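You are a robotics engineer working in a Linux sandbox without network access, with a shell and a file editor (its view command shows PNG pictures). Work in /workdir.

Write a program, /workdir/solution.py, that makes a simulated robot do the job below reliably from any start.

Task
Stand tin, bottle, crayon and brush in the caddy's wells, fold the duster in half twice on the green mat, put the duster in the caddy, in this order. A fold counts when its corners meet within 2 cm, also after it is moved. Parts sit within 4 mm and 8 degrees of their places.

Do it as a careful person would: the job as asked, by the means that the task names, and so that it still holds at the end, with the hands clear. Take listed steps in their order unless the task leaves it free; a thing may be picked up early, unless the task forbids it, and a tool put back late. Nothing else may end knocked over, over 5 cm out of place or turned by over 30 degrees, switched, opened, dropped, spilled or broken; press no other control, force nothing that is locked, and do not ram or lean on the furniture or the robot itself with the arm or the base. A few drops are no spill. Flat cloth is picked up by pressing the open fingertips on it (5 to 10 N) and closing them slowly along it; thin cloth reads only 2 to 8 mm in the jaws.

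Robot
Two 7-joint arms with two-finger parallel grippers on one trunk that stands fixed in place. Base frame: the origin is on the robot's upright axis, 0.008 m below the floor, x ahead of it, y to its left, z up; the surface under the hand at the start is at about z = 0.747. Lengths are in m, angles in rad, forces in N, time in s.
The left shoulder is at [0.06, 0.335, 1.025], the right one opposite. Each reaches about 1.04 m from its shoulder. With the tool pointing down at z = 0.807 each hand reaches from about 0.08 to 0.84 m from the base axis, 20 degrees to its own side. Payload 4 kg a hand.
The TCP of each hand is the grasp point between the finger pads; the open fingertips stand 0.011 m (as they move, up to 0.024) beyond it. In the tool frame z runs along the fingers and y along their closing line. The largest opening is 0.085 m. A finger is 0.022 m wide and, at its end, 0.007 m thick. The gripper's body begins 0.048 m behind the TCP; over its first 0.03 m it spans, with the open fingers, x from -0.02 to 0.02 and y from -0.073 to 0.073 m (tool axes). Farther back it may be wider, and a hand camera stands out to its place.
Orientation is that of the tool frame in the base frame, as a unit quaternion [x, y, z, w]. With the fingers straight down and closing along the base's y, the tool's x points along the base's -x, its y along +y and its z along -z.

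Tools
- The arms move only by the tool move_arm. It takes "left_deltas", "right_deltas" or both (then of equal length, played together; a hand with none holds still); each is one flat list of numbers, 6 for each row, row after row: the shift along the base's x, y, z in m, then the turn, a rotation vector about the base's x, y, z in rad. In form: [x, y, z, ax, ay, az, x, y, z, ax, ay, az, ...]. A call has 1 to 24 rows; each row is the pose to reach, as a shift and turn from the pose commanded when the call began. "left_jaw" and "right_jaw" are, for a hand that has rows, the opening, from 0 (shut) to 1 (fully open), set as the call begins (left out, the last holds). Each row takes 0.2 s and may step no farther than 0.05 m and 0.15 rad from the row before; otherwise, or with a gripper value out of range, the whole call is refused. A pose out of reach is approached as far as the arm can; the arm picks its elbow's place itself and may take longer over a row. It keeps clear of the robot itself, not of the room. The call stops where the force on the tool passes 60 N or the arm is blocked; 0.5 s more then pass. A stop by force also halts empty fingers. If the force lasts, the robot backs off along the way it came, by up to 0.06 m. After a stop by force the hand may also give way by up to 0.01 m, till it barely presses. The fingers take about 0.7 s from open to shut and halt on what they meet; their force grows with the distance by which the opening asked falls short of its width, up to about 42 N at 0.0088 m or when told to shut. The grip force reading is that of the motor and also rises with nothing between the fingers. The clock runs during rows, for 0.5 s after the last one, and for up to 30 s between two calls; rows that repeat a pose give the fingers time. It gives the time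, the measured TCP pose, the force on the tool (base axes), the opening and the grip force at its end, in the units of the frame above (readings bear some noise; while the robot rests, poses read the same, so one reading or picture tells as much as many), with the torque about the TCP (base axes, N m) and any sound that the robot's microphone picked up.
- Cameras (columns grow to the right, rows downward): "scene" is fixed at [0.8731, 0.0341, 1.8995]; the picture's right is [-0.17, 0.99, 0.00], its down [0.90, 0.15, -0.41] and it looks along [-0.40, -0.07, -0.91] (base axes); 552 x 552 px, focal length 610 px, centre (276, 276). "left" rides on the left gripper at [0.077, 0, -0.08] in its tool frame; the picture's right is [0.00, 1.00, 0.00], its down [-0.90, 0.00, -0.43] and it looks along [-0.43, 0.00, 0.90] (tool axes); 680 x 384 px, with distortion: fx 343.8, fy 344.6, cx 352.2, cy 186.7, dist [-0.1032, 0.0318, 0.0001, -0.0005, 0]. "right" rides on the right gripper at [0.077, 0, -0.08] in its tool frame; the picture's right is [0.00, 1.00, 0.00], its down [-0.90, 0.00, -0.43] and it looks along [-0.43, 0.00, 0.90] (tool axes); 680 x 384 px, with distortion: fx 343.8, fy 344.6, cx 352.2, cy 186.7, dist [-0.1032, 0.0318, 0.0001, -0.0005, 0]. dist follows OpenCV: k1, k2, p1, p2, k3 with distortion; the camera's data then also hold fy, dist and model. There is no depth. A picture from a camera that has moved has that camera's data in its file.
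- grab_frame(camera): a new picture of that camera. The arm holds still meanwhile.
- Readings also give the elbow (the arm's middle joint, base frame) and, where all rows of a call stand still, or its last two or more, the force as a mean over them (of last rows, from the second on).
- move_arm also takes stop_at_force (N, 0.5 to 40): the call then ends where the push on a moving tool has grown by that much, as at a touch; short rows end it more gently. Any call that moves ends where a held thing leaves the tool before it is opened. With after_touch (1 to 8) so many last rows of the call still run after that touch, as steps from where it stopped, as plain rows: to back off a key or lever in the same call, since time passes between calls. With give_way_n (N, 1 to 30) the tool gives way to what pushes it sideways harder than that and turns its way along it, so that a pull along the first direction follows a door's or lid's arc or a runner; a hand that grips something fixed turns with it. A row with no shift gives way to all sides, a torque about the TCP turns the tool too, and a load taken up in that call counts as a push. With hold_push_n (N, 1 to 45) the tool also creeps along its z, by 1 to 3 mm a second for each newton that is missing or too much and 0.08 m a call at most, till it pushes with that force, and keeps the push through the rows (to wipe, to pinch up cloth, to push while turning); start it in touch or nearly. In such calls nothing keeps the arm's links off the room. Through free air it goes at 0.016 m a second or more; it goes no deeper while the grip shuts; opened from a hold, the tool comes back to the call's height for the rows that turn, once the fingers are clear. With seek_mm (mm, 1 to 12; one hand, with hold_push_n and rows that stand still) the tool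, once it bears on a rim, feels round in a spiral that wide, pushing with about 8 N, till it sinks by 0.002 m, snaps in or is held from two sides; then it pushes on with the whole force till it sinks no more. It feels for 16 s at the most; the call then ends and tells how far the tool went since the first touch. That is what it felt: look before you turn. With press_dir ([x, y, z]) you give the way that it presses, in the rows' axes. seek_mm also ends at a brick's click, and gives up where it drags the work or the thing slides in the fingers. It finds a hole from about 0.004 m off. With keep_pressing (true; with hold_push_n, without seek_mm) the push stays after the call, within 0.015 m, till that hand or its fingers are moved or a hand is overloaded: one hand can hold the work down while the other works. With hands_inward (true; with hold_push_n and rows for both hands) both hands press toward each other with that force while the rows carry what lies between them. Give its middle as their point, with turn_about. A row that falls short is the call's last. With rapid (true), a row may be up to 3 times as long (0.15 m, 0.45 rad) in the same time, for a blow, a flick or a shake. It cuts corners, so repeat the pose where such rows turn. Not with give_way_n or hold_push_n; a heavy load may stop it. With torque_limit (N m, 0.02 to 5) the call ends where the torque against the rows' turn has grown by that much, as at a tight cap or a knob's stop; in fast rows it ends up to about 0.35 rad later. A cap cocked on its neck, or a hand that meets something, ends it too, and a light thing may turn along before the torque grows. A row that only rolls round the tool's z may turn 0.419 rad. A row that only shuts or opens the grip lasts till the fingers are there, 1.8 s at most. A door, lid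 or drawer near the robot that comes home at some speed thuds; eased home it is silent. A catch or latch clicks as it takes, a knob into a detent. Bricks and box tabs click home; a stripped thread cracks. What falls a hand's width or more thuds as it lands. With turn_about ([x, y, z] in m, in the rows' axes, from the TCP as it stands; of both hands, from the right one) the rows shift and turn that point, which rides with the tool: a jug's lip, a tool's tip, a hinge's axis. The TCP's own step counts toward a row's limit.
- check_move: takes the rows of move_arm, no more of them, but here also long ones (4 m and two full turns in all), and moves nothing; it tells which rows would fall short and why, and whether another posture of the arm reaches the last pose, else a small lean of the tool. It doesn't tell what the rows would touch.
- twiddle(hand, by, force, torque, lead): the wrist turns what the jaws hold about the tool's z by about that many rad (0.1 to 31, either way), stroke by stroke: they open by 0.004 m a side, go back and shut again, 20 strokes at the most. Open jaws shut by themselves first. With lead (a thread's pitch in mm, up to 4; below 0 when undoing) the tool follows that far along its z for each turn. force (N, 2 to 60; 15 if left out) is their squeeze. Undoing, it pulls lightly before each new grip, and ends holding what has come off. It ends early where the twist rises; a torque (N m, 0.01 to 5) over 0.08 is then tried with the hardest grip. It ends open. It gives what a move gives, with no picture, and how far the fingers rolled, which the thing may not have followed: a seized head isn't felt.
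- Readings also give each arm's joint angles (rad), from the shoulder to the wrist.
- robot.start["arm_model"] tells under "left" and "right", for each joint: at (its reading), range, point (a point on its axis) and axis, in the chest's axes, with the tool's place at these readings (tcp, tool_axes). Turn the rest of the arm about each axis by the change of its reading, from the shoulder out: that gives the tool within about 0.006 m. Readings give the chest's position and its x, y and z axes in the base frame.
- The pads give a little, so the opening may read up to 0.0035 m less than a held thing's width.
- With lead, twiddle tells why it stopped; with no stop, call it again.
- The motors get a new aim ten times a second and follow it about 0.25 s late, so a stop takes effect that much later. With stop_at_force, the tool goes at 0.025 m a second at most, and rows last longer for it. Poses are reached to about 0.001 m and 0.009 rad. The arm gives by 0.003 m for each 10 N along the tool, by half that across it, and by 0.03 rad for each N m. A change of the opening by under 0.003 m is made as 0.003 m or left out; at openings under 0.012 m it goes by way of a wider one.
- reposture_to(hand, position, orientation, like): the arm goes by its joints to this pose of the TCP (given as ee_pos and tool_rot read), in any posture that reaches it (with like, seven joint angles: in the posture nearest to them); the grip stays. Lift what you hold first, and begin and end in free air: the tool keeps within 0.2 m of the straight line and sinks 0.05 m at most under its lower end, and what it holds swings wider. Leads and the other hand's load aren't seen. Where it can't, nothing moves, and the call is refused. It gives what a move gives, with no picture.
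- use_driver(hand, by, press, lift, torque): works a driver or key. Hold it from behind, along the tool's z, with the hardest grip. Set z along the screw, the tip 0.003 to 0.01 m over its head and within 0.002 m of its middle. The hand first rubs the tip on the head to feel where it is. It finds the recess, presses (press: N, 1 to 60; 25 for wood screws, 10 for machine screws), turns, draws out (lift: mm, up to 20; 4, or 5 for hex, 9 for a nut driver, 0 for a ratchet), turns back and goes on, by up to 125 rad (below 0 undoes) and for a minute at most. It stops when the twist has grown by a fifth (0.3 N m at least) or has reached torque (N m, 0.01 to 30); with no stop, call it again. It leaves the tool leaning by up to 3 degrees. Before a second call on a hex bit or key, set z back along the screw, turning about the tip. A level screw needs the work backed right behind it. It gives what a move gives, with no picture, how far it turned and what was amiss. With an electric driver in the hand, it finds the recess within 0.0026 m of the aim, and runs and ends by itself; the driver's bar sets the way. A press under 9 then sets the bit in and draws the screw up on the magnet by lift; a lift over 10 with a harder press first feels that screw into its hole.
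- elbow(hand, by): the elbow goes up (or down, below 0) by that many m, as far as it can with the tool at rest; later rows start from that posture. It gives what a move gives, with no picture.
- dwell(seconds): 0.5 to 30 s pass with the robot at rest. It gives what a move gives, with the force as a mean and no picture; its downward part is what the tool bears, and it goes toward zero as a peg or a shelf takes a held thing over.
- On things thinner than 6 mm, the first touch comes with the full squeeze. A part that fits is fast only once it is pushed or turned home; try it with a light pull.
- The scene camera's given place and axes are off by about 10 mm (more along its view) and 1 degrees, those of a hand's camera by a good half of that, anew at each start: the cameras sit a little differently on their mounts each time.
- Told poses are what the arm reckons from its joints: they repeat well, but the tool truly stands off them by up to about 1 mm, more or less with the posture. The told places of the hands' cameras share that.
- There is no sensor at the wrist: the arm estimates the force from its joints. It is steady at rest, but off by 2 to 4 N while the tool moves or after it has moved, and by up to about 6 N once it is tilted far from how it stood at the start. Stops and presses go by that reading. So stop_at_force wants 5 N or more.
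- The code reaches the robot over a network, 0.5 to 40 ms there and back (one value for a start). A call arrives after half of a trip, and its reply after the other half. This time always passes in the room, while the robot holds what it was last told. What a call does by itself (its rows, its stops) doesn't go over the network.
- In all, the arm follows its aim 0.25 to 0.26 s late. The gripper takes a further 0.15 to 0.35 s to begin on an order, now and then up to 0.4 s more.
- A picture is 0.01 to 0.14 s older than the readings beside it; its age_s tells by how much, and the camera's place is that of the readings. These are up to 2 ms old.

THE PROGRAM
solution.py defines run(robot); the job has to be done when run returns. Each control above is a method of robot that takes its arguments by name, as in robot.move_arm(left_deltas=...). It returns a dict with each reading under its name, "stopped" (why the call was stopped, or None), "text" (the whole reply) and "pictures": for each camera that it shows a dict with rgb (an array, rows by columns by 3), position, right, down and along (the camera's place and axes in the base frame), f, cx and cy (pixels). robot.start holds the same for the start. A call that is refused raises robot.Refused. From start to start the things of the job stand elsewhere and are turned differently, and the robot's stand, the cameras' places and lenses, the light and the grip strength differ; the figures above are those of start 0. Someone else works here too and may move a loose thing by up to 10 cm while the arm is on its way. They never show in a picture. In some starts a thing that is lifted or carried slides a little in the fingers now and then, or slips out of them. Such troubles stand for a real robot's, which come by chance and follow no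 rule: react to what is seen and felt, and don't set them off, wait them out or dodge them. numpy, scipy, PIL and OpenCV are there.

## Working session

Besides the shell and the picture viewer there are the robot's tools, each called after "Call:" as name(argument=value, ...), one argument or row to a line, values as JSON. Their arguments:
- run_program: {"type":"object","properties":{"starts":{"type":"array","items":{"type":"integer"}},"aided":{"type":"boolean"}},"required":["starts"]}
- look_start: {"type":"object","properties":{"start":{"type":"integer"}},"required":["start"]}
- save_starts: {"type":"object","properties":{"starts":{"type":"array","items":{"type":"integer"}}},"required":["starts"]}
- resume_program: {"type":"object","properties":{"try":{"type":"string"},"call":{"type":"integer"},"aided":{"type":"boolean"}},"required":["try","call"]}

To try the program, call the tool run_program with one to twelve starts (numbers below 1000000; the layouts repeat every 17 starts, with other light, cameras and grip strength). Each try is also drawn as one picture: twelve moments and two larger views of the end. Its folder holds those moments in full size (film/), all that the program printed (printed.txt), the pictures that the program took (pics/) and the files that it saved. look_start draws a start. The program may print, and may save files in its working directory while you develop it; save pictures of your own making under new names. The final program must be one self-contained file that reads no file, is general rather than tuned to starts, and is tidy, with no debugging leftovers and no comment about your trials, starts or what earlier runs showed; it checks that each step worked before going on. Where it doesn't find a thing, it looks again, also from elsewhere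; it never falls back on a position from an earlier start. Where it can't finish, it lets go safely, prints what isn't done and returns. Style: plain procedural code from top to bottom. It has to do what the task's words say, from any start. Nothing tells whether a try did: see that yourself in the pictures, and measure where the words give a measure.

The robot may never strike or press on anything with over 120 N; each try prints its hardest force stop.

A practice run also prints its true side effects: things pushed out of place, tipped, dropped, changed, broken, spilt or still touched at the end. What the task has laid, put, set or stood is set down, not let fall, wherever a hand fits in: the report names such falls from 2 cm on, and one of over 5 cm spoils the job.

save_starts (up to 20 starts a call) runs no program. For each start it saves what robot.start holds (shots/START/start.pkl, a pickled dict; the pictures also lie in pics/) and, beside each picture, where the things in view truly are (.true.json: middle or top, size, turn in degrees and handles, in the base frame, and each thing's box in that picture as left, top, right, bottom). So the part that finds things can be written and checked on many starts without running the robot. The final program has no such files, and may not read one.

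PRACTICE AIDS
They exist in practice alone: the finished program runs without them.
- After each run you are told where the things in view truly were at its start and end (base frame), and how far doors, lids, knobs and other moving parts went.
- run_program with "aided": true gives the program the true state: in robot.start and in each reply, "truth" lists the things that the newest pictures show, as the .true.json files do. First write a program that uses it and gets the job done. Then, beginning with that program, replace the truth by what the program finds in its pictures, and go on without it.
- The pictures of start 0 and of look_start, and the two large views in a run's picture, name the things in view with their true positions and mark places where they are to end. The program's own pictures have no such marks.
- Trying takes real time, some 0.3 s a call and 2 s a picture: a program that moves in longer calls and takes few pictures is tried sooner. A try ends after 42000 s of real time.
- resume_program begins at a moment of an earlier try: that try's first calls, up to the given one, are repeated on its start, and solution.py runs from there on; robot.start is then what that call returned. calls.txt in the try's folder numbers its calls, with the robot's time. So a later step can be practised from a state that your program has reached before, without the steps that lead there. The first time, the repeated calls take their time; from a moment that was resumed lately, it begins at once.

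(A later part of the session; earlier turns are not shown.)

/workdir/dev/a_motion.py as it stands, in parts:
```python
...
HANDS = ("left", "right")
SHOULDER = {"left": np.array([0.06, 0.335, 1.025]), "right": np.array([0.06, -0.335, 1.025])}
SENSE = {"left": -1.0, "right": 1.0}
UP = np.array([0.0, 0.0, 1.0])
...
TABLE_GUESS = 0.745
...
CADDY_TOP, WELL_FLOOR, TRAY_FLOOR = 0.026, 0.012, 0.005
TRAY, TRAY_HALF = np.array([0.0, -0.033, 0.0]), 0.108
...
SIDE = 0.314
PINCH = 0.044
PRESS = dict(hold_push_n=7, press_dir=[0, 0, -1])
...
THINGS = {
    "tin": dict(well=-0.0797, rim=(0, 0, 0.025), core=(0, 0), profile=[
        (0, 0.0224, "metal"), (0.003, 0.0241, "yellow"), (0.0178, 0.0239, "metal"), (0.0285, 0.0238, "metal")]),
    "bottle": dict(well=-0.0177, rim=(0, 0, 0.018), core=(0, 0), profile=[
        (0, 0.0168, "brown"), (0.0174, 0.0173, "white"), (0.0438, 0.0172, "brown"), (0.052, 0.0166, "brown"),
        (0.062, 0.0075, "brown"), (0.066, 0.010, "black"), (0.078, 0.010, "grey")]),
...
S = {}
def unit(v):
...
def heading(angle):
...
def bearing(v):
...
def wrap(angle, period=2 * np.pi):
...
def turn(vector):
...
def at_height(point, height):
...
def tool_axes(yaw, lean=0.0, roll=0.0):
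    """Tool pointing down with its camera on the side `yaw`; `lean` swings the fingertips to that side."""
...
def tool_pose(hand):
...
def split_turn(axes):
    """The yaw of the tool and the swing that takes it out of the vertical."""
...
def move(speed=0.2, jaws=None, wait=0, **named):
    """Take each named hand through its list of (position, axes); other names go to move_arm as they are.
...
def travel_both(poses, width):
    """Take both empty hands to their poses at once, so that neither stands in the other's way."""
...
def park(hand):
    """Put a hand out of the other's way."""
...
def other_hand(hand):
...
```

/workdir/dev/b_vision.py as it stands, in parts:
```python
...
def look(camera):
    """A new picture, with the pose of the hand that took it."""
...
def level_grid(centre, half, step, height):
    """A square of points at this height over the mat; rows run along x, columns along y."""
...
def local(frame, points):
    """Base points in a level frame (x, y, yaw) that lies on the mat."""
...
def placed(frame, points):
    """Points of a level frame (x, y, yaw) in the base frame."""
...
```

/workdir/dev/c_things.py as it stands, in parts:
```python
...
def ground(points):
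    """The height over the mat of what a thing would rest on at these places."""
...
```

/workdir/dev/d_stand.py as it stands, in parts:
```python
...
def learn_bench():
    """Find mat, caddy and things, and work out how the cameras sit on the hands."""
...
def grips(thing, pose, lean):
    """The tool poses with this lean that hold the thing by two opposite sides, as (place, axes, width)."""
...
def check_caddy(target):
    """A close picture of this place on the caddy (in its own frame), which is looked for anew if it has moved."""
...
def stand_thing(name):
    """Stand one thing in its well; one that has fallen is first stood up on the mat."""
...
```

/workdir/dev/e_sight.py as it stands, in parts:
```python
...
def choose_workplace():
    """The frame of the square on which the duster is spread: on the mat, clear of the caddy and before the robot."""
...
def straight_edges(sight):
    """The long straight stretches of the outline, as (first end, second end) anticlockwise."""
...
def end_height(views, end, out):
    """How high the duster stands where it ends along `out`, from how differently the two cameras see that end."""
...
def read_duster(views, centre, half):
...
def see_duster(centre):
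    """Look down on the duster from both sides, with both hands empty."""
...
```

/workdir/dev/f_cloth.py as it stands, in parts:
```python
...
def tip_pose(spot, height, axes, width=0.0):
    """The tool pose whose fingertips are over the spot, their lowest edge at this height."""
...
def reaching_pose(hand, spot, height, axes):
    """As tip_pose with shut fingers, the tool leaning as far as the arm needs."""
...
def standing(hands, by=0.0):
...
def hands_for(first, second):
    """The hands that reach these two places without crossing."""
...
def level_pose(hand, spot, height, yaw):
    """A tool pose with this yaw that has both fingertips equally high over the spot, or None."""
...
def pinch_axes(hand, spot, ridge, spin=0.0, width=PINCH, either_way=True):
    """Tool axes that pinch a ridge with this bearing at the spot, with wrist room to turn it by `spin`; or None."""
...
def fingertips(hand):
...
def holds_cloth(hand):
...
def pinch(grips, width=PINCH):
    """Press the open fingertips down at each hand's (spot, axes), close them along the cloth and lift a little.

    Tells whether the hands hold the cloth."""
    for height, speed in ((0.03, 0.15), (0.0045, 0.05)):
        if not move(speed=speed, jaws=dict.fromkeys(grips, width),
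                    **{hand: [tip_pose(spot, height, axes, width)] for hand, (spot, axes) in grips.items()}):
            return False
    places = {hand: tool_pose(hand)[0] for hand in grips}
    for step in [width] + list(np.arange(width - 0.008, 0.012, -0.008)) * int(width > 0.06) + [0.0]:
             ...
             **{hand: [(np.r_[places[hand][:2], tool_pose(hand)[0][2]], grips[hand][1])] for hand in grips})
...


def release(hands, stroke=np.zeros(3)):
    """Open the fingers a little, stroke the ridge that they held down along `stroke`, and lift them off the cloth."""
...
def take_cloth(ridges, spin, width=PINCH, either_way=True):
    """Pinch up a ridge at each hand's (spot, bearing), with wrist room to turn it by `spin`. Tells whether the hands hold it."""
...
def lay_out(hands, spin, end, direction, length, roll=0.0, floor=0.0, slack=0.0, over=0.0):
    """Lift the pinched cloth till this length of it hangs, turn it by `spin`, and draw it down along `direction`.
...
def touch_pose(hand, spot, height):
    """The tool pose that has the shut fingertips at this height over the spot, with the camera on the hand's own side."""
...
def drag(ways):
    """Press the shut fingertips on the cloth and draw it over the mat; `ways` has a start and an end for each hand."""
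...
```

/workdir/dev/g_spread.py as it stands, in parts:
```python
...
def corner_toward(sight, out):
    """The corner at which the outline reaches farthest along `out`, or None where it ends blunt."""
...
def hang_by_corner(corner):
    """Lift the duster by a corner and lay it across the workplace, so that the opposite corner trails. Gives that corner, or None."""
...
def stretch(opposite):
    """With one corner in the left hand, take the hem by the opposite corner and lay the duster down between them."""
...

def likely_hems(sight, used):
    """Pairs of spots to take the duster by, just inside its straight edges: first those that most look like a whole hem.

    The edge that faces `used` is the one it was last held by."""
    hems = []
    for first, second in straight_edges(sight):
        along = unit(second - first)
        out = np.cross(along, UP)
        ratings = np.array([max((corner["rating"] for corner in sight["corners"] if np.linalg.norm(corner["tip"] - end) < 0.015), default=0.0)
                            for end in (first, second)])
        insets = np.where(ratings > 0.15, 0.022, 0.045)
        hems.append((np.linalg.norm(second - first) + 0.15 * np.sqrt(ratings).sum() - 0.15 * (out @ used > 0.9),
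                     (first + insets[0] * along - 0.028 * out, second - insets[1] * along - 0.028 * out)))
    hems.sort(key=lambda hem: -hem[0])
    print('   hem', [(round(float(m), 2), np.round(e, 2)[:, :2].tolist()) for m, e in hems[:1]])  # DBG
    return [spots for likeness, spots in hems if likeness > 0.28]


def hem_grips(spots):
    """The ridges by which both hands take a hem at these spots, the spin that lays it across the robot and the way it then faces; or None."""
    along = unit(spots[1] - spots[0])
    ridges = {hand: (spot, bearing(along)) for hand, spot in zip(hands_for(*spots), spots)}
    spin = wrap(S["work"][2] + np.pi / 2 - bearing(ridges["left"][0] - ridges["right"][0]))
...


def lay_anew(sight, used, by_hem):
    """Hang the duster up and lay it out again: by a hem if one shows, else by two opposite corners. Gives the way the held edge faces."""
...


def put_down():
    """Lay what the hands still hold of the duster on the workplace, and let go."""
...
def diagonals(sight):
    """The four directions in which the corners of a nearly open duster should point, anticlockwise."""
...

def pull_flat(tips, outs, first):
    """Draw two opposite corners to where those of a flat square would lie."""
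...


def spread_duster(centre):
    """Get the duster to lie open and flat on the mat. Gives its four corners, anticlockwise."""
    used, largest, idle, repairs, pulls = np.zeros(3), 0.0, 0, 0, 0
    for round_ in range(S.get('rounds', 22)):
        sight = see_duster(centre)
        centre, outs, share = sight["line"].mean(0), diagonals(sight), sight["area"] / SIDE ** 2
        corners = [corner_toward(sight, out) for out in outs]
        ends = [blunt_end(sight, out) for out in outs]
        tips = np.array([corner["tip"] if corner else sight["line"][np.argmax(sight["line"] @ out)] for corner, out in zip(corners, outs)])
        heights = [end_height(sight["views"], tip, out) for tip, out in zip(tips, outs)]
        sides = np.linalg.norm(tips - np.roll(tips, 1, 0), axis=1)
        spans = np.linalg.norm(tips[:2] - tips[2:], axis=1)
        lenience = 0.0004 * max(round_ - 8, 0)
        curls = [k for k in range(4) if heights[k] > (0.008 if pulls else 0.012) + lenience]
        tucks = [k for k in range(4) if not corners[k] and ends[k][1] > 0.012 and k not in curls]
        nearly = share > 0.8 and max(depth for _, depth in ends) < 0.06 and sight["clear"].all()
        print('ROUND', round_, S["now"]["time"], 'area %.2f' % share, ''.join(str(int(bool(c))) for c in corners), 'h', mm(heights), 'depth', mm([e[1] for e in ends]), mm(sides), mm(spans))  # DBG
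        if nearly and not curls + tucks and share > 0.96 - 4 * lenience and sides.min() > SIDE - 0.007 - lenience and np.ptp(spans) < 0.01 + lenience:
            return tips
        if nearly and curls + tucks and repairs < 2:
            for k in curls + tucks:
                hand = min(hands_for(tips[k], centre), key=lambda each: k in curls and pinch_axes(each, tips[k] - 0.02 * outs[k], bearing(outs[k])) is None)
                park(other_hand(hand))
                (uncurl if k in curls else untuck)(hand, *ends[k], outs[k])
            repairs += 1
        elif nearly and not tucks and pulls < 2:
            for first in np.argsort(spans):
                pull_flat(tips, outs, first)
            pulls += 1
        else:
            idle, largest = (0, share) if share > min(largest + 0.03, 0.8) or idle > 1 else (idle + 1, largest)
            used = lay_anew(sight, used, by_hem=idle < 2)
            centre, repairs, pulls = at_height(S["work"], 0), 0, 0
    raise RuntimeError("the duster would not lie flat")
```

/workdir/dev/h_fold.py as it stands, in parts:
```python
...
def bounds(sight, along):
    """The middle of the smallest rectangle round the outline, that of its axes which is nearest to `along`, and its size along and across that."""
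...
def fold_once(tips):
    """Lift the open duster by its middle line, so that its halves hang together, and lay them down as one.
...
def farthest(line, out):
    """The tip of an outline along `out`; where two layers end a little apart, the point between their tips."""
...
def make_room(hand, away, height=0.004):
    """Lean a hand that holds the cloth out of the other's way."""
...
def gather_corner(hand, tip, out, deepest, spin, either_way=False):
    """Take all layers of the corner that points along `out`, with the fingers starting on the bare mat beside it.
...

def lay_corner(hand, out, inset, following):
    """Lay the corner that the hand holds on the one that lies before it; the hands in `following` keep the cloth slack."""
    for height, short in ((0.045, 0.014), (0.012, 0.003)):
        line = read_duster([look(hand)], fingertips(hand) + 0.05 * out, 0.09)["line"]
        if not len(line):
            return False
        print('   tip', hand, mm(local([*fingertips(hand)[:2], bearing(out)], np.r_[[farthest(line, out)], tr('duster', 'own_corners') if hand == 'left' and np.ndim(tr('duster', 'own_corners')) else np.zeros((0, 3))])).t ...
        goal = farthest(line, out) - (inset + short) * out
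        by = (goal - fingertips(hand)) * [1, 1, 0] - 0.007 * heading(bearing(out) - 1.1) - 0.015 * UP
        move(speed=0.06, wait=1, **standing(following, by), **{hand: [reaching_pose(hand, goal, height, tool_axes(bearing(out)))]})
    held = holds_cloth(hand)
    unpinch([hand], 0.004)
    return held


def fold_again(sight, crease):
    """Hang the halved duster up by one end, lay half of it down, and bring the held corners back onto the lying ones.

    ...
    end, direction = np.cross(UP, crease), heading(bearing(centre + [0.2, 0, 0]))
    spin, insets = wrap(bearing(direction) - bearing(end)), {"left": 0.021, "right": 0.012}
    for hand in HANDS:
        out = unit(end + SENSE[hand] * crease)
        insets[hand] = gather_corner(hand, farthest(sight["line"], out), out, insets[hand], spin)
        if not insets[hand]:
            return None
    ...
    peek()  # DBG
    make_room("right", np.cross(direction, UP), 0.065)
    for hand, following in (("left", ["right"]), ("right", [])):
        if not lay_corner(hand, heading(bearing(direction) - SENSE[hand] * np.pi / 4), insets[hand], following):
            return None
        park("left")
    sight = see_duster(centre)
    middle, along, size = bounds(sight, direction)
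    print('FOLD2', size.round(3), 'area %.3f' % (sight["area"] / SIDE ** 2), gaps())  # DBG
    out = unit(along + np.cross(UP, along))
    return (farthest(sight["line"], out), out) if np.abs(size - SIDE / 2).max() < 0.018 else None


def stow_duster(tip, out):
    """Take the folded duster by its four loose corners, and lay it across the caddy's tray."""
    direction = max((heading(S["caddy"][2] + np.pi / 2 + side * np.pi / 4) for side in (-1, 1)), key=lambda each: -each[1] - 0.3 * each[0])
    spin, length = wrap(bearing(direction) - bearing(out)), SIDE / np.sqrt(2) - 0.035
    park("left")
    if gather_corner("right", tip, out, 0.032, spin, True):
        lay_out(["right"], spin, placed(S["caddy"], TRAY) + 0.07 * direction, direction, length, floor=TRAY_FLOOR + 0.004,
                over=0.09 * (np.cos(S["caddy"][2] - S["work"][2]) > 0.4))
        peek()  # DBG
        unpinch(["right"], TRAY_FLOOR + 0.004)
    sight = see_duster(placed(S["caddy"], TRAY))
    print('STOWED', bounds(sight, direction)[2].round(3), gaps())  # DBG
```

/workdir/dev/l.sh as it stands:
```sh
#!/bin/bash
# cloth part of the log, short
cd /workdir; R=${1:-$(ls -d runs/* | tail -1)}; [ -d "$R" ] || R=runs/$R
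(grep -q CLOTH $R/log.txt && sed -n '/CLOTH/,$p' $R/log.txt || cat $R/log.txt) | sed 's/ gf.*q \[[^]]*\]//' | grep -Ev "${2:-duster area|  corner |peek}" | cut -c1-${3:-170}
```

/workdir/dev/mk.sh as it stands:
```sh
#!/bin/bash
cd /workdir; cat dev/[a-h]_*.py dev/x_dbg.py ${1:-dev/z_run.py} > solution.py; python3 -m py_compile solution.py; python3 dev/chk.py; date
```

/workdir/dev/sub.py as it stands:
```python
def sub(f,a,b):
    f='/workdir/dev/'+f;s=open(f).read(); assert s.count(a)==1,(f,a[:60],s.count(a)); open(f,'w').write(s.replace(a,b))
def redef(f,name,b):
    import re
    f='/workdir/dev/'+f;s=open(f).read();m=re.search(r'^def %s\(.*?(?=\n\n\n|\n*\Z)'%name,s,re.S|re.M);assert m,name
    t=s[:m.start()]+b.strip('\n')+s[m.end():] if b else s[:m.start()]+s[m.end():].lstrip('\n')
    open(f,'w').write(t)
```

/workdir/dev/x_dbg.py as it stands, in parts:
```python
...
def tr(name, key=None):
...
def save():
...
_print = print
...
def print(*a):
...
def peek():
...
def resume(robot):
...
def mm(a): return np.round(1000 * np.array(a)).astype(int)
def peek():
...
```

View /workdir/dev/t.png

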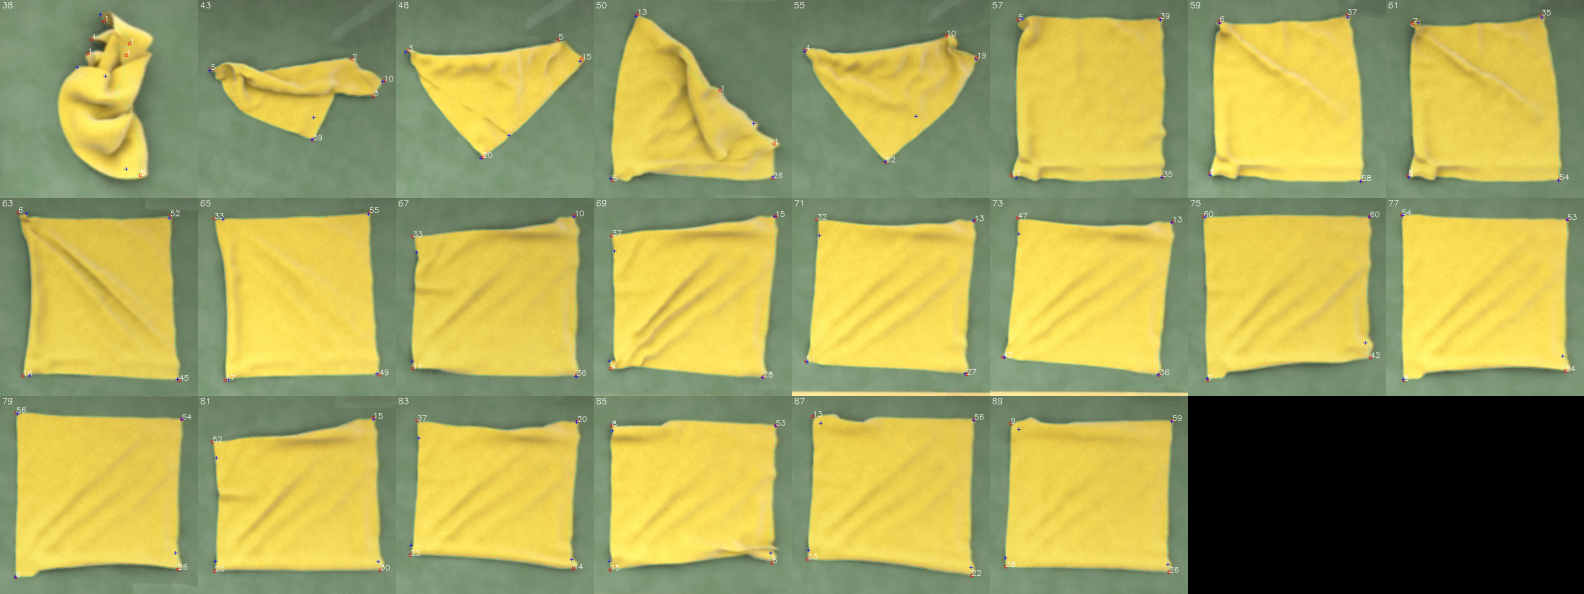

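```bash
cd /workdir; cat > /tmp/e.py <<'P'
import sys; sys.path.insert(0,'/workdir/dev')
from sub import *
redef('g_spread.py','likely_hems','''
def likely_hems(sight, used):
    """The duster's straight edges, first those that most look like a whole hem; the one that faces `used` is where it was last held.

    Each is given as its direction and two ridges to take it by: on the tip of a corner, else just inside the edge."""
    hems = []
    for ends in straight_edges(sight):
        along, ridges = unit(ends[1] - ends[0]), []
        out = np.cross(along, UP)
        likeness = np.linalg.norm(ends[1] - ends[0]) - 0.15 * (out @ used > 0.9)
        for end, inward in zip(ends, (along, -along)):
            corner = max((each for each in sight["corners"] if np.linalg.norm(each["tip"] - end) < 0.015),
                         key=lambda each: each["rating"], default=dict(rating=0.0))
            likeness += 0.15 * np.sqrt(corner["rating"])
            if corner["rating"] > 0.15:
                ridges.append((corner["tip"] + 0.016 * corner["inward"], bearing(-corner["inward"])))
            else:
                ridges.append((end + 0.045 * inward - 0.028 * out, bearing(along)))
        hems.append((likeness, along, ridges))
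    hems.sort(key=lambda hem: -hem[0])
    return [hem[1:] for hem in hems if hem[0] > 0.28]
''')
redef('g_spread.py','hem_grips','''
def hem_grips(hem):
    """The ridges by which each hand takes this hem, the spin that lays it across the robot and the way it then faces; or None."""
    along, (first, second) = hem
    ridges = dict(zip(hands_for(first[0], second[0]), (first, second)))
    spin = wrap(S["work"][2] + np.pi / 2 - bearing(ridges["left"][0] - ridges["right"][0]))
    if all(pinch_axes(hand, *ridge, spin) is not None for hand, ridge in ridges.items()):
        return ridges, spin, turn(spin * UP) @ np.cross(along, UP)
    return None


def fetch_duster(sight):
    """Lift the duster by any place at which the fingers have room, and lay it on the workplace."""
    spots = level_grid(sight["line"].mean(0), 0.2, 0.015, 0).reshape(-1, 3)
    border = sight["line"][:, :2].astype(np.float32)
    inside = np.array([cv2.pointPolygonTest(border, (float(x), float(y)), True) for x, y, _ in spots])
    for spot in spots[np.argsort(-inside)[:np.sum(inside > 0.012)]]:
        for hand in sorted(HANDS, key=lambda each: np.linalg.norm(spot - SHOULDER[each])):
            for ridge in bearing(spot - SHOULDER[hand]) + np.array([0, 0.8, -0.8]):
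                if ground(spot) < CADDY_TOP and pinch_axes(hand, spot, ridge) is not None:
                    print('   fetch', hand)  # DBG
                    park(other_hand(hand))
                    if take_cloth({hand: (spot, ridge)}, 0.0):
                        direction = heading(S["work"][2] + 0.8)
                        lay_out([hand], 0.0, at_height(S["work"], 0) + 0.19 * direction, direction, 0.28, over=0.14)
                    return
''')
redef('g_spread.py','lay_anew','''
def lay_anew(sight, used, idle, turn_over):
    """Hang the duster up and lay it out again: by a hem if one shows, else by two opposite corners, else by any place.

    `idle` counts the layings that have not opened it further. Gives the way the held edge faces."""
    work = S["work"]
    plan = next(filter(None, map(hem_grips, likely_hems(sight, used))), None) if idle % 3 < 2 else None
    if ground(sight["line"]).any() or not sight["corners"] or idle % 5 == 4:
        fetch_duster(sight)
    elif plan:
        ridges, spin, used = plan
        used = -used if turn_over else used
        print('   by hem', 'over' * turn_over)  # DBG
        if take_cloth(ridges, spin):
            lay_out(HANDS, spin, at_height(work, 0) + (SIDE / 2 - 0.02) * used, used, SIDE - 0.03, slack=0.01)
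    else:
        opposite, used = hang_by_corner(max(sight["corners"], key=lambda corner: corner["rating"])), heading(work[2])
        if opposite:
            stretch(opposite)
    put_down()
    return used
''')
redef('g_spread.py','pull_flat','''
def dog_ear(sight, out):
    """For the corner of the nearly open duster that should point along `out`: where it is folded, how deep, and the way it unfolds."""
    line = sight["line"]
    line = line[np.linalg.norm(line - line[np.argmax(line @ out)], axis=1) < 0.12]
    frame = [0, 0, bearing(out) - np.pi / 4]
    square = placed(frame, local(frame, line).max(0))
    gaps = np.linalg.norm(line - square, axis=1)
    near = line[gaps < gaps.min() + 0.004].mean(0)
    return near, gaps.min(), unit((square - near) * [1, 1, 0] + 0.01 * out)


def pull_flat(ways):
    """Draw two opposite corners apart, each from a start to an end."""
    ways = dict(zip(hands_for(ways[0][0], ways[1][0]), ways))
    travel_both({hand: touch_pose(hand, ways[hand][0], 0.12) for hand in HANDS}, 0.0)
    drag(ways)
''')
redef('g_spread.py','spread_duster','''
def spread_duster(centre):
    """Get the duster to lie open and flat on the mat. Gives its four corners, anticlockwise."""
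    used, largest, idle, shares = np.zeros(3), 0.0, 0, []
    for round_ in range(40):
        sight = see_duster(centre)
        centre, outs, share = sight["line"].mean(0), diagonals(sight), sight["area"] / SIDE ** 2
        corners = [corner_toward(sight, out) for out in outs]
        ears = [dog_ear(sight, out) for out in outs]
        tips = np.array([corner["tip"] if corner else near + depth * out for corner, (near, depth, out) in zip(corners, ears)])
        heights = [end_height(sight["views"], ear[0], out) for ear, out in zip(ears, outs)]
        sides = np.linalg.norm(tips - np.roll(tips, 1, 0), axis=1)
        spans = np.linalg.norm(tips[:2] - tips[2:], axis=1)
        lenience = 0.0003 * np.clip(round_ - 8, 0, 15)
        curls = [k for k in range(4) if heights[k] > 0.008 + lenience]
        tucks = [k for k in range(4) if not corners[k] and ears[k][1] > 0.01 and k not in curls]
        nearly = share > 0.8 and max(ear[1] for ear in ears) < 0.06 and sight["clear"].all()
        print('ROUND', round_, S["now"]["time"], 'area %.2f' % share, ''.join(str(int(bool(c))) for c in corners), 'h', mm(heights), 'depth', mm([e[1] for e in ears]), mm(sides), mm(spans))  # DBG
        if nearly and not curls + tucks and share > 0.96 - 4 * lenience and sides.min() > SIDE - 0.007 - lenience and np.ptp(spans) < 0.008 + lenience:
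            return tips
        shares.append(share)
        if not nearly or len(shares) > 2 and share < max(shares[:-2]) + 0.01 and (tucks or len(shares) > 4 or share < 0.96):
            idle, largest = (0, share) if share > min(largest + 0.03, 0.8) else (idle + 1, share if idle % 3 == 2 else largest)
            used = lay_anew(sight, used, idle, turn_over=nearly and bool(tucks))
            centre, shares = at_height(S["work"], 0), []
        elif curls + tucks and len(shares) % 2 == 0:
            for k in curls + tucks:
                hand = min(hands_for(tips[k], centre), key=lambda each: k in curls and pinch_axes(each, tips[k] - 0.02 * outs[k], bearing(outs[k])) is None)
                park(other_hand(hand))
                (uncurl if k in curls else untuck)(hand, *ears[k])
        else:
            ways = [(near - 0.65 * depth * unfold if k in tucks else tips[k] - 0.021 * outs[k], tips.mean(0) + (SIDE / np.sqrt(2) - 0.019) * outs[k])
                    for k, (near, depth, unfold) in enumerate(ears)]
            for first in np.argsort(spans):
                pull_flat(ways[first::2])
    raise RuntimeError("the duster would not lie flat")
''')
sub('f_cloth.py',"[tip_pose(spot, height, axes, width)] for hand, (spot, axes) in grips.items()}):","[tip_pose(spot, height + 2 * ground(spot), axes, width)] for hand, (spot, axes) in grips.items()}):")
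redef('f_cloth.py','unpinch','''
def unpinch(hands, floor=0.0, width=PINCH, press=True):
    """Press the pinched cloth down and open the fingers along it, which draws the pinched ridge flat."""
    poses = {hand: level_pose(hand, fingertips(hand), floor + 0.004 - 0.003 * (not press), split_turn(tool_pose(hand)[1])[0]) for hand in hands}
    if all(poses.values()) and move(speed=0.05, **{hand: [pose] for hand, pose in poses.items()}):
        if press:
            move(wait=3, **PRESS, **standing(hands))
        move(wait=4, jaws=dict.fromkeys(hands, width), **(PRESS if press else {}), **standing(hands))
        move(speed=0.1, **standing(hands, 0.04 * UP))
    else:
        release(hands)
''')
redef('h_fold.py','lay_corner','''
def lay_corner(hand, out, inset, following):
    """Lay the corner that the hand holds on the one that lies before it; the hands in `following` keep the cloth slack."""
    aside = heading(bearing(out) - SENSE[hand] * np.pi / 4)
    for height, short in ((0.035, 0.014), (0.012, 0.002)):
        line = read_duster([look(hand)], fingertips(hand) + 0.05 * out, 0.09)["line"]
        if not len(line):
            return False
        goal = farthest(line, out) - (inset + short) * out - SENSE[hand] * S['v']['bias'] * len(following) * np.cross(UP, out)
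        poses = {hand: [reaching_pose(hand, goal, height, tool_axes(bearing(out)))]}
        for each in following:
            poses.update(standing([each], at_height(goal - 0.088 * aside, height + 0.008) - fingertips(each)))
        move(speed=0.06, wait=1, **poses)
    held = holds_cloth(hand)
    unpinch([hand], 0.004, *S['v']['fold'])
    return held
''')
sub('h_fold.py','''    make_room("right", np.cross(direction, UP), 0.065)
    for hand, following in (("left", ["right"]), ("right", [])):
        if not lay_corner(hand, heading(bearing(direction) - SENSE[hand] * np.pi / 4), insets[hand], following):
            return None
        park("left")
''','''    first = S['v']['first']
    make_room(other_hand(first), SENSE[first] * np.cross(UP, direction), 0.065)
    for hand, following in ((first, [other_hand(first)]), (other_hand(first), [])):
        if not lay_corner(hand, heading(bearing(direction) - SENSE[hand] * np.pi / 4), insets[hand], following):
            return None
        park(first)
''')
sub('h_fold.py',"""    out = unit(along + np.cross(UP, along))
""","""    out = unit(along + np.cross(UP, along))
    print('   own', own(out))  # DBG
""")
sub('h_fold.py','''        insets[hand] = gather_corner(hand, farthest(sight["line"], out), out, insets[hand], spin)
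''','''        insets[hand] = gather_corner(hand, farthest(sight["line"], out), out, insets[hand], spin)
''')
sub('h_fold.py','{"left": 0.021, "right": 0.012}','{"left": 0.024, "right": 0.012}')
redef('h_fold.py','stow_duster','''
def stow_duster(tip, out):
    """Take the folded duster by its four loose corners, and lay it across the caddy's tray. Tells whether it lies there as it was folded."""
    check_caddy([0, 0, CADDY_TOP])
    direction = max((heading(S["caddy"][2] + np.pi / 2 + side * np.pi / 4) for side in (-1, 1)), key=lambda each: -each[1] - 0.3 * each[0])
    spin, length = wrap(bearing(direction) - bearing(out)), SIDE / np.sqrt(2) - 0.035
    if not (gather_corner("right", tip, out, 0.032, spin, True)
            and lay_out(["right"], spin, placed(S["caddy"], TRAY) + 0.07 * direction, direction, length, floor=TRAY_FLOOR + 0.004,
                        over=0.09 * (np.cos(S["caddy"][2] - S["work"][2]) > 0.4))):
        return False
    peek()  # DBG
    unpinch(["right"], TRAY_FLOOR + 0.004, *S['v']['stow'])
    sight = see_duster(placed(S["caddy"], TRAY))
    size, reach = bounds(sight, direction)[2], np.abs(local(S["caddy"], sight["line"]) - TRAY)[:, :2].max()
    print('STOWED', size.round(3), 'area %.3f' % (sight["area"] / SIDE ** 2), gaps(), round(reach, 3))  # DBG
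    print('   own', own(direction))  # DBG
    return np.abs(size - SIDE / 2).max() < 0.025 and reach < TRAY_HALF + 0.008
''')
open('/workdir/dev/x_dbg.py','a').write('''def own(out):
    c = tr('duster', 'own_corners')
    return mm(local([*c.mean(0)[:2], bearing(out)], c)).tolist() if np.ndim(c) else ''
''')
P
python3 /tmp/e.py
cat > dev/y6.py <<'P'


def run(robot):
    S.clear()
    S.update(robot=robot, now=robot.start, table=TABLE_GUESS, poses={}, grip={},
             mount={camera: np.zeros(6) for camera in HANDS + ("scene",)})
    try:
        if robot.start['time'] > 1:
            resume(robot)
            centre = at_height(S["work"], 0)
        else:
            learn_bench()
            for name in THINGS:
                stand_thing(name)
            choose_workplace()
            centre = S["heap"].mean(0) if len(S["heap"]) else at_height(S["work"], 0)
        print('CLOTH', S["work"].round(3))
        rng = np.random.default_rng(int(1e5 * S["work"][0]))
        while S["now"]["time"] < 1100:
            pick = lambda *a: a[rng.integers(len(a))]
            S['v'] = dict(first=pick(*HANDS), bias=0.005, fold=pick((PINCH, True), (0.02, False), (0.03, True)), stow=pick((0.02, False), (0.024, True)))
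            tips = spread_duster(centre)
            print('VARIANT', S['v'])
            half = fold_once(tips)
            quarter = half and fold_again(*half)
            done = quarter and stow_duster(*quarter)
            print('CYCLE', bool(half), bool(quarter), bool(done))
            put_down()
            centre = placed(S["caddy"], TRAY) if done else at_height(S["work"], 0)
    except RuntimeError as e:
        print('FAILED', e); _print('FAILED', e)
    finally:
        save()
P
dev/mk.sh dev/y6.py; df -h /workdir | tail -1; du -sh runs
```

```text
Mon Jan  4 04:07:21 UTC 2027
/dev/vda        252G  4.8G   77G   6% /
3.3G	runs
```

Call:
resume_program(
  try="031_start12",
  call=169,
  aided=true,
)

```text
start 12: the program crashed; ended at 995 s after 390 calls; force stops 0; side effects: none; picture: runs/049_start12/film.png
truly, at the start (base frame, m): caddy middle [0.495, -0.105, 0.756], turned -176.0 degrees; wax tin middle [0.352, 0.119, 0.758], turned 85.0 degrees; oil bottle middle [0.624, 0.196, 0.783], turned 50.0 degrees; filler crayon middle [0.407, 0.155, 0.776], turned 40.0 degrees; buffing brush middle [0.576, 0.114, 0.76], turned -164.0 degrees; duster middle [0.473, 0.398, 0.765], its own corners [[0.573, 0.458, 0.744], [0.492, 0.406, 0.744], [0.38, 0.27, 0.744], [0.473, 0.454, 0.744]], 27% lying open; green mat top [0.607, 0.163, 0.743], turned 98.0 degrees; caddy top [0.493, -0.072, 0.748], turned 4.0 degrees; scrap tray middle [0.323, 0.616, 0.754], turned -82.0 degrees
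truly, at the end (base frame, m): caddy middle [0.495, -0.105, 0.756], turned -176.0 degrees; wax tin middle [0.583, -0.212, 0.77], turned 33.0 degrees; oil bottle middle [0.523, -0.217, 0.795], turned 39.0 degrees; filler crayon middle [0.471, -0.221, 0.788], turned -2.0 degrees; buffing brush middle [0.413, -0.226, 0.772], turned 96.0 degrees; duster middle [0.522, 0.331, 0.751], its own corners [[0.602, 0.299, 0.747], [0.363, 0.219, 0.744], [0.518, 0.282, 0.744], [0.664, 0.487, 0.746]], 49% lying open; green mat top [0.607, 0.163, 0.743], turned 98.0 degrees; caddy top [0.493, -0.072, 0.748], turned 4.0 degrees; scrap tray middle [0.323, 0.616, 0.754], turned -82.0 degrees
Traceback (most recent call last):
  File "solution.py", line 1863, in run
    tips = spread_duster(centre)
  File "solution.py", line 1621, in spread_duster
    used = lay_anew(sight, used, idle, turn_over=nearly and bool(tucks))
  File "solution.py", line 1547, in lay_anew
    print('   by hem', 'over' * turn_over)  # DBG
                       ~~~~~~~^~~~~~~~~~~
TypeError: can't multiply sequence by non-int of type 'numpy.bool'
```

```bash
cd /workdir; sed -i "s/'over' \* turn_over/'over' * int(turn_over)/" dev/g_spread.py; dev/l.sh 049_start12 "duster area|  corner " 135 | sed -E "s/\(\[[^]]*\], ([0-9.]+)\)/\1/g"; PACK=1 dev/w.sh 0.55 8 049_start12
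```

```text
  0 CLOTH [0.49  0.268 0.135]
  2 ROUND 0 315.1 area 0.84 1101 h [-1  3  8  4] depth [ 9  7 35 13] [271 301 280 305] [415 403]
  4 ROUND 1 334.2 area 0.91 1101 h [ 0  6  5 20] depth [ 9  2 42 21] [272 316 309 313] [428 426]
  4    uncurl left [0.66  0.133 0.744] 0.021
  4    pinched {'left': 0.002}
  4    untuck right [0.375 0.126 0.744] 0.042
  6 ROUND 2 386.3 area 0.92 1100 h [ 0 10 10 12] depth [ 7  3 44 14] [302 315 307 308] [429 442]
  8 ROUND 3 405.1 area 0.94 1100 h [ 1  5 12  9] depth [ 7  3 42 12] [304 314 311 310] [431 445]
  8    uncurl right [0.376 0.107 0.744] 0.042
  8    pinched {'right': 0.0016}
  8    uncurl left [0.654 0.099 0.744] 0.012
  8    pinched {'left': 0.0}
 10 ROUND 4 461.0 area 0.92 1101 h [ 0 -3 15 16] depth [10  3 29 10] [283 316 307 304] [421 435]
 10    by hem 
 10    pinched {'right': 0.0016, 'left': 0.0016}
 12 ROUND 5 501.1 area 0.93 1100 h [5 0 8 0] depth [ 6  9 14 12] [302 302 311 302] [434 427]
 14 ROUND 6 519.9 area 0.97 1111 h [ 2 -1  0  0] depth [3 6 2 5] [316 312 310 310] [448 434]
 16 ROUND 7 538.3 area 0.99 1111 h [ 3 -1  1  0] depth [4 5 3 3] [313 313 313 315] [446 440]
 16 VARIANT {'first': 'right', 'bias': 0.005, 'fold': (0.02, False), 'stow': (0.02, False)}
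 16    pinched {'left': 0.0016, 'right': 0.002}
 18 FOLD1 [0.16  0.322] area 0.505 gaps [306, 310, 18, 8, 317, 298] z [9. 8. 8. 9.]
 19    gather 0.023 0.079
 19    pinched {'left': 0.0031}
 20    gather 0.012 0.066
 20   !stop 607.2 right [0.5975, 0.1793, 0.7661] F [-0.7, -0.4, 1.0] w 0.0519 ['stopped in row 2 (right hand): the held thing left the 
 20   !stop 611.3 right [0.5972, 0.18, 0.7689] F [-0.5, -1.5, 0.5] w 0.0265 ['stopped in row 2 (right hand): the held thing left the to
 20    pinched {'right': 0.0016}
 21   peek [0.0031, 0.0016] gaps [255, 265, 27, 13, 277, 243] z [324.  79.  62. 311.]
 22   peek [0.0031, 0.0016] gaps [100, 95, 9, 12, 103, 92] z [84.  1.  1. 72.]
 28 FOLD2 [0.162 0.157] area 0.226 gaps [22, 16, 5, 11, 26, 12] z [18.  2.  1. 10.]
 28    own [[-8, -7, 18], [5, 1, 2], [8, 6, 1], [-5, 0, 10]]
 30    gather 0.022 0.079
 30    pinched {'right': 0.0039}
 31   peek [0.085, 0.0035] gaps [27, 9, 8, 22, 31, 8] z [46. 21. 22. 29.]
 33 STOWED [0.137 0.134] area 0.145 gaps [25, 10, 8, 17, 28, 9] z [32.  8.  9. 17.] 0.084
 33    own [[-8, -3, 32], [1, -1, 8], [6, 5, 9], [1, 0, 17]]
 33 CYCLE True True True
 35 ROUND 0 721.7 area 0.15 1110 h [31 17 19 21] depth [ 6 28  2 23] [130 138 102 135] [187 169]
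 35    fetch right
 35    pinched {'right': 0.0027}
 39 ROUND 1 763.0 area 0.18 1100 h [ 7 10  8 27] depth [21 27 51 16] [123 168 101 193] [211 212]
 40    pinched {'left': 0.0027}
 41   peek [0.0027, 0.085] gaps [223, 216, 58, 40, 210, 218] z [1. 7. 6. 1.]
 41   !reposture 802.7 right [0.4051, 0.1456, 0.9675] F [-0.7, 0.1, -0.8] w 0.085 
 42    kite [292  84  44  32]
 44 ROUND 2 812.2 area 0.34 0111 h [ 0  1 15  3] depth [53 25 33 30] [ 99 315 113 284] [310 324]
 45    pinched {'left': 0.002}
 46   peek [0.002, 0.085] gaps [228, 247, 40, 45, 215, 255] z [ 1. 22.  5. 19.]
 47    kite [292 163  32  62]
 49 ROUND 3 864.2 area 0.34 1101 h [12  5 15  7] depth [22 25 45 10] [112 305  91 317] [324 330]
 50    pinched {'left': 0.0023}
 51   peek [0.002, 0.085] gaps [223, 294, 42, 104, 191, 325] z [ 1. 29.  7. 10.]
 52    kite [294 242  38  44]
 54 ROUND 4 910.7 area 0.36 0111 h [17  5  6 -1] depth [39  6 14 44] [ 97 322 117 316] [334 337]
 55    pinched {'left': 0.0016}
 56   peek [0.0016, 0.085] gaps [268, 245, 177, 181, 91, 404] z [ 5.  2.  1. 23.]
 57    untuck right [0.343 0.238 0.744] 0.015
 58    untuck right [0.357 0.225 0.744] 0.015
 59    kite None
 61 ROUND 5 995.2 area 0.47 0000 h [4 6 0 2] depth [23 23 85 58] [112 407 163 406] [432 425]
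```

View /workdir/dev/t.png

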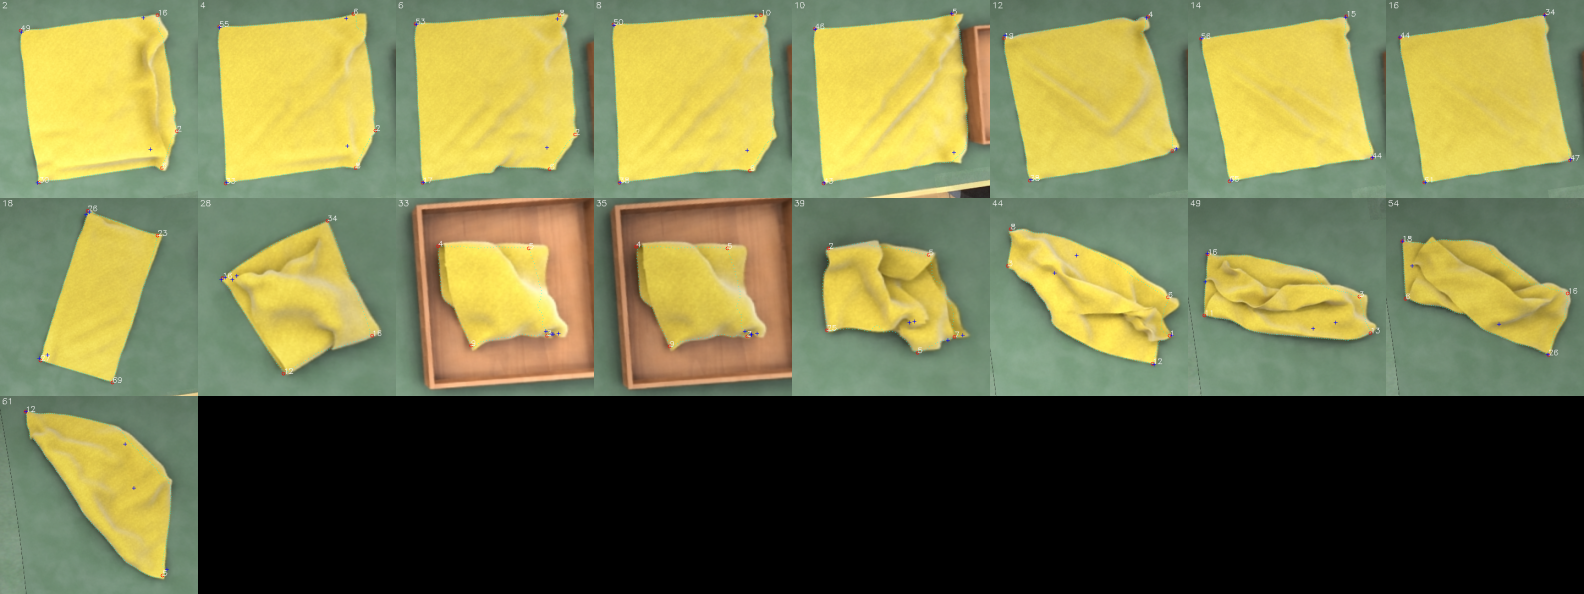

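```bash
cd /workdir; cat dev/y3.py dev/y4.py dev/y5.py; for r in 036 037 038 039 040; do ls -d runs/${r}_*; dev/l.sh $(ls runs | grep ^$r) | sed -E "s/\(\[[^]]*\], ([0-9.]+)\)/\1/g" | cut -c1-120 | head -16; done
```

```text
def oc(tag):
    look('scene'); print(tag, [opening(h) for h in HANDS], gaps())
def run(robot):
    resume(robot)
    try:
        work = S['work']; centre = at_height(work, 0)
        sight = see_duster(centre)
        for mode in (0, 1, 0):
            c = tr('duster', 'own_corners').mean(0); mid = bounds(sight, heading(0))[0]
            out = max(diagonals(sight), key=lambda d: d @ (c - mid)); tip = sight['line'][np.argmax(sight['line'] @ out)]
            travel('left', np.array([0.50, 0.38, 0.86]), tool_axes(-np.pi / 2, 1.2), JAW)
            direction = heading(work[2] - np.pi / 2 + (0.5 if mode else -0.3)); spin = wrap(bearing(direction) - bearing(out))
            if mode == 0: ok = take_cloth({'right': (tip - 0.03 * out, bearing(out))}, spin, 0.08, layers=4)
            else: ok = take_cloth({'right': (tip - 0.018 * out, bearing(out) + np.pi / 2)}, spin, 0.052, layers=4, toward=-out)
            snap('left', fingertips('right'), 0.07)
            shift('right', 0.2 * UP, speed=0.1, wait=3); oc('hanging'); snap('left', fingertips('right') - 0.09 * UP, 0.14)
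            park('left')
            lay_out(['right'], spin, centre + 0.08 * direction, direction, 0.19, roll=0.45 * mode)
            oc('laid'); release(['right']); sight = see_duster(centre); oc('end')
    except RuntimeError as e:
        print('FAILED', e); _print('FAILED', e)
    finally:
        save()


def run(robot):
    resume(robot)
    try:
        centre = at_height(S["work"], 0)
        sight = see_duster(centre)
        middle, crease, size = bounds(sight, -heading(bearing(centre + [0.2, 0, 0]) + 0.9))
        along, direction = -crease, -heading(bearing(centre + [0.2, 0, 0]))
        spin = wrap(bearing(direction) - np.pi / 2 - bearing(along))
        ridges = {hand: (middle + (size[0] / 2 - 0.024) * out, bearing(out)) for hand, out in zip(HANDS, (along, -along))}
        take_cloth(ridges, spin, 0.05, APART, layers=2)
        def oc(tag, pic=False):
            peek() if pic else look('scene')
            f = fingertips('left'); a = unit(f - fingertips('right'))
            print(tag, mm(local([f[0], f[1], bearing(a) + np.pi / 2], tr('duster', 'own_corners'))).tolist())
        oc('pinch')
        grips = {hand: (fingertips(hand), bearing(tool_pose(hand)[1][:, 0])) for hand in HANDS}
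        mid = np.mean([s for s, _ in grips.values()], 0)
        def to(gone, height, rolled=0.0, speed=0.1, turned=1.0, wait=0):
            move(speed=speed, wait=wait, **{h: [reaching_pose(h, centre + gone * direction + turn(turned * spin * UP) @ (grips[h][0] - mid), height,
                 turn(rolled * np.cross(UP, direction)) @ tool_axes(grips[h][1] + turned * spin, APART))] for h in HANDS})
        to(0, 0.18, turned=0); oc('up')
        to(-0.2, 0.18, wait=3); oc('hang')
        for g, h, r in ((-0.14, 0.135, 0), (-0.08, 0.11, 0), (-0.02, 0.065, 0.2), (0.04, 0.02, 0.45), (0.06, 0.01, 0.45), (0.12, 0.01, 0.45)):
            to(g, h, r); oc('%d %d' % (1000 * g, 1000 * h), g > 0.05)
        to(0.02, 0.18); to(-0.2, 0.18, wait=3); oc('hang')
        for g, h, r in ((-0.15, 0.135, 0), (0.0, 0.065, 0.2), (0.1, 0.01, 0.45)):
            to(g, h, r, 0.22)
        oc('fast', True)
        release(HANDS); see_duster(centre); print(gaps())
    except RuntimeError as e:
        print('FAILED', e); _print('FAILED', e)
    finally:
        save()


def trial(hand, edge, out, flap, force, width, steps, still):
    spot = edge - (width / 2 + flap) * out
    axes = pinch_axes(hand, spot, bearing(out) + np.pi / 2)
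    if axes is None: return
    travel(hand, *reaching_pose(hand, spot, 0.11, axes), width)
    for height, speed in ((0.03, 0.15), (0.0045, 0.05)):
        go(hand, *tip_pose(spot, height, axes, width), width, speed=speed)
    place = tool_pose(hand)[0]; log = []
    for step in [width] + list(np.arange(width - steps, 0.012, -steps)) + [0.0]:
        go(hand, np.r_[place[:2], tool_pose(hand)[0][2]] - still * (width - step) / 2 * out, axes, step, wait=5 if step in (width, 0.0) else 1, **dict(PRESS, hold_push_n=force))
        log.append((round(S['now'][hand + '_ft_force'][2]), round(1000 * float(tool_pose(hand)[0][2] - tip_reach(opening(hand)) - S['table']), 1)))
    shift(hand, 0.05 * UP - 0.02 * out, speed=0.08, wait=1)
    snap(hand, fingertips(hand), 0.05); print(flap, force, width, steps, still, '->', opening(hand), gaps())
    shift(hand, -0.04 * UP + 0.035 * out, speed=0.08); unpinch([hand])
    go(hand, *reaching_pose(hand, edge - 0.03 * axes[:, 0], 0.1, axes), JAW)
def run(robot):
    resume(robot)
    try:
        centre = at_height(S["work"], 0)
        sight = see_duster(centre)
        middle, crease, size = bounds(sight, -heading(bearing(centre + [0.2, 0, 0]) + 0.9))
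        end = np.cross(UP, crease)
        park('right')
        trial('left', middle - size[1] / 2 * end - 0.058 * crease, -end, 0.01, 10, 0.044, 0.004, 1)
        for s, a in ((0.125, (0.01, 7, 0.044, 0.004, 0)), (0.04, (0.015, 10, 0.044, 0.0032, 0)), (-0.04, (0.015, 7, 0.044, 0.004, 1)), (-0.125, (0.012, 10, 0.044, 0.004, 1))):
            sight = see_duster(centre); park('right')
            line = sight['line']; edge = line[np.argmin(np.abs((line - middle) @ end - s) + ((line - middle) @ crease > -0.02))]
            trial('left', edge, -crease, *a)
        see_duster(centre)
    except RuntimeError as e:
        print('FAILED', e); _print('FAILED', e)
    finally:
        save()
runs/036_start14
  2    pinched {'right': 0.0045}
  3    at pinch gaps [4, 13, 4, 8, 6, 12] z [28. 24. 23. 36.]
  5 hanging [0.0851, 0.0045] gaps [4, 14, 4, 9, 6, 12] z [227. 224. 222. 236.]
  7 laid [0.0851, 0.004] gaps [5, 15, 10, 9, 7, 13] z [24. 20. 21. 33.]
 10 end [0.0851, 0.0851] gaps [5, 8, 10, 1, 8, 5] z [18. 15. 11. 18.]
 10    pinched {'right': 0.0032}
 11    at pinch gaps [36, 11, 37, 6, 6, 38] z [13.  1. 13. 17.]
 13 hanging [0.0851, 0.0032] gaps [235, 12, 233, 6, 6, 239] z [213.   1. 213. 217.]
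 15 laid [0.0851, 0.0032] gaps [212, 11, 209, 5, 6, 216] z [11.  1. 11. 14.]
 18 end [0.0851, 0.0851] gaps [223, 18, 224, 7, 12, 229] z [1. 1. 1. 1.]
 18    pinched {'right': 0.0035}
 19    at pinch gaps [188, 36, 188, 13, 32, 186] z [12.  1. 34.  1.]
 21 hanging [0.0851, 0.0035] gaps [209, 33, 229, 13, 30, 198] z [212.   8. 233. 202.]
 23 laid [0.0851, 0.0035] gaps [204, 35, 220, 9, 31, 204] z [10.  2. 30.  1.]
 26 end [0.0851, 0.0851] gaps [196, 23, 217, 10, 25, 202] z [ 9.  2. 12.  1.]
runs/037_start2
  2    pinched {'left': 0.0021, 'right': 0.0033}
  3    at pinch gaps [9, 16, 301, 281, 296, 287] z [2. 1. 1. 1.]
  4 pinch [[141, -20, 2], [148, -13, 1], [-153, 13, 1], [-139, 4, 1]]
  5 up [[11, -20, 38], [13, 26, 13], [-10, 64, 10], [-6, 15, 51]]
  6 hang [[9, -16, 39], [5, 34, 15], [-25, 37, 17], [-19, 1, 49]]
  7 -140 135 [[-1, -19, 1], [-39, 28, 1], [-56, 32, 1], [-26, 3, 2]]
  8 -80 110 [[-55, -15, 1], [-86, 36, 1], [-99, 40, 5], [-77, 5, 1]]
  9 -20 65 [[-103, -18, 1], [-136, 36, 1], [-145, 41, 9], [-117, 2, 1]]
 10 40 20 [[-134, -17, 1], [-166, 39, 2], [-169, 45, 10], [-138, 4, 1]]
 11 60 10 [[-140, -19, 1], [-171, 38, 2], [-174, 44, 9], [-140, 4, 2]]
 12 120 10 [[-138, -19, 1], [-171, 37, 2], [-173, 43, 9], [-139, 4, 2]]
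 13 hang [[7, -16, 38], [-4, 39, 13], [-28, 39, 16], [-19, 3, 47]]
 14 fast [[-138, -20, 1], [-171, 44, 3], [-173, 45, 10], [-140, 7, 1]]
 16 gaps [72, 50, 7, 26, 74, 48] z [ 1.  3. 10.  1.]
runs/038_start2
  2 ROUND 0 364.4 area 0.98 1111 h [0 4 4 0] depth [5 7 5 7] [312 315 314 311] [445 441]
  2    pinched {'left': 0.0021, 'right': 0.0021}
  4 FOLD1 [0.155 0.323] area 0.486 gaps [13, 10, 315, 317, 325, 306] z [1. 1. 3. 1.]
  4    pinched {'right': 0.0033}
  4    pinched {'left': 0.0009}
runs/039_start2
  2 ROUND 0 364.4 area 0.98 1111 h [0 4 4 0] depth [5 7 5 7] [312 315 314 311] [445 441]
  2    pinched {'left': 0.0021, 'right': 0.0021}
  4 FOLD1 [0.153 0.322] area 0.482 gaps [14, 9, 311, 315, 322, 304] z [1. 1. 4. 1.]
  5    pinched {'left': 0.0036}
  6    pinched {'right': 0.0027}
  7 hang [[-9, 27, 64], [4, 26, 68], [17, 21, 340], [0, 14, 351], [2, -57, 328]]
  8 near [[-21, 18, 1], [-10, 32, 3], [19, 20, 63], [5, 13, 76], [2, -57, 54]]
  9    tip right [-44 -57   1]
 10 laid [[37, 36, 1], [53, 46, 2], [18, 22, 51], [4, 19, 65], [2, -57, 11]]
 11    tip left [52 40  1]
 12 laid [[3, 11, 1], [19, 19, 4], [19, 17, 27], [5, 6, 38], [-290, -605, 297]]
 14 FOLD2 [0.167 0.149] area 0.193 gaps [17, 3, 8, 22, 23, 7] z [ 1.  3. 10. 10.]
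 15    pinched {'right': 0.0039}
 18 STOWED [0.268 0.143] gaps [277, 5, 13, 283, 285, 16] z [ 1.  6. 10. 11.]
runs/040_start2
```

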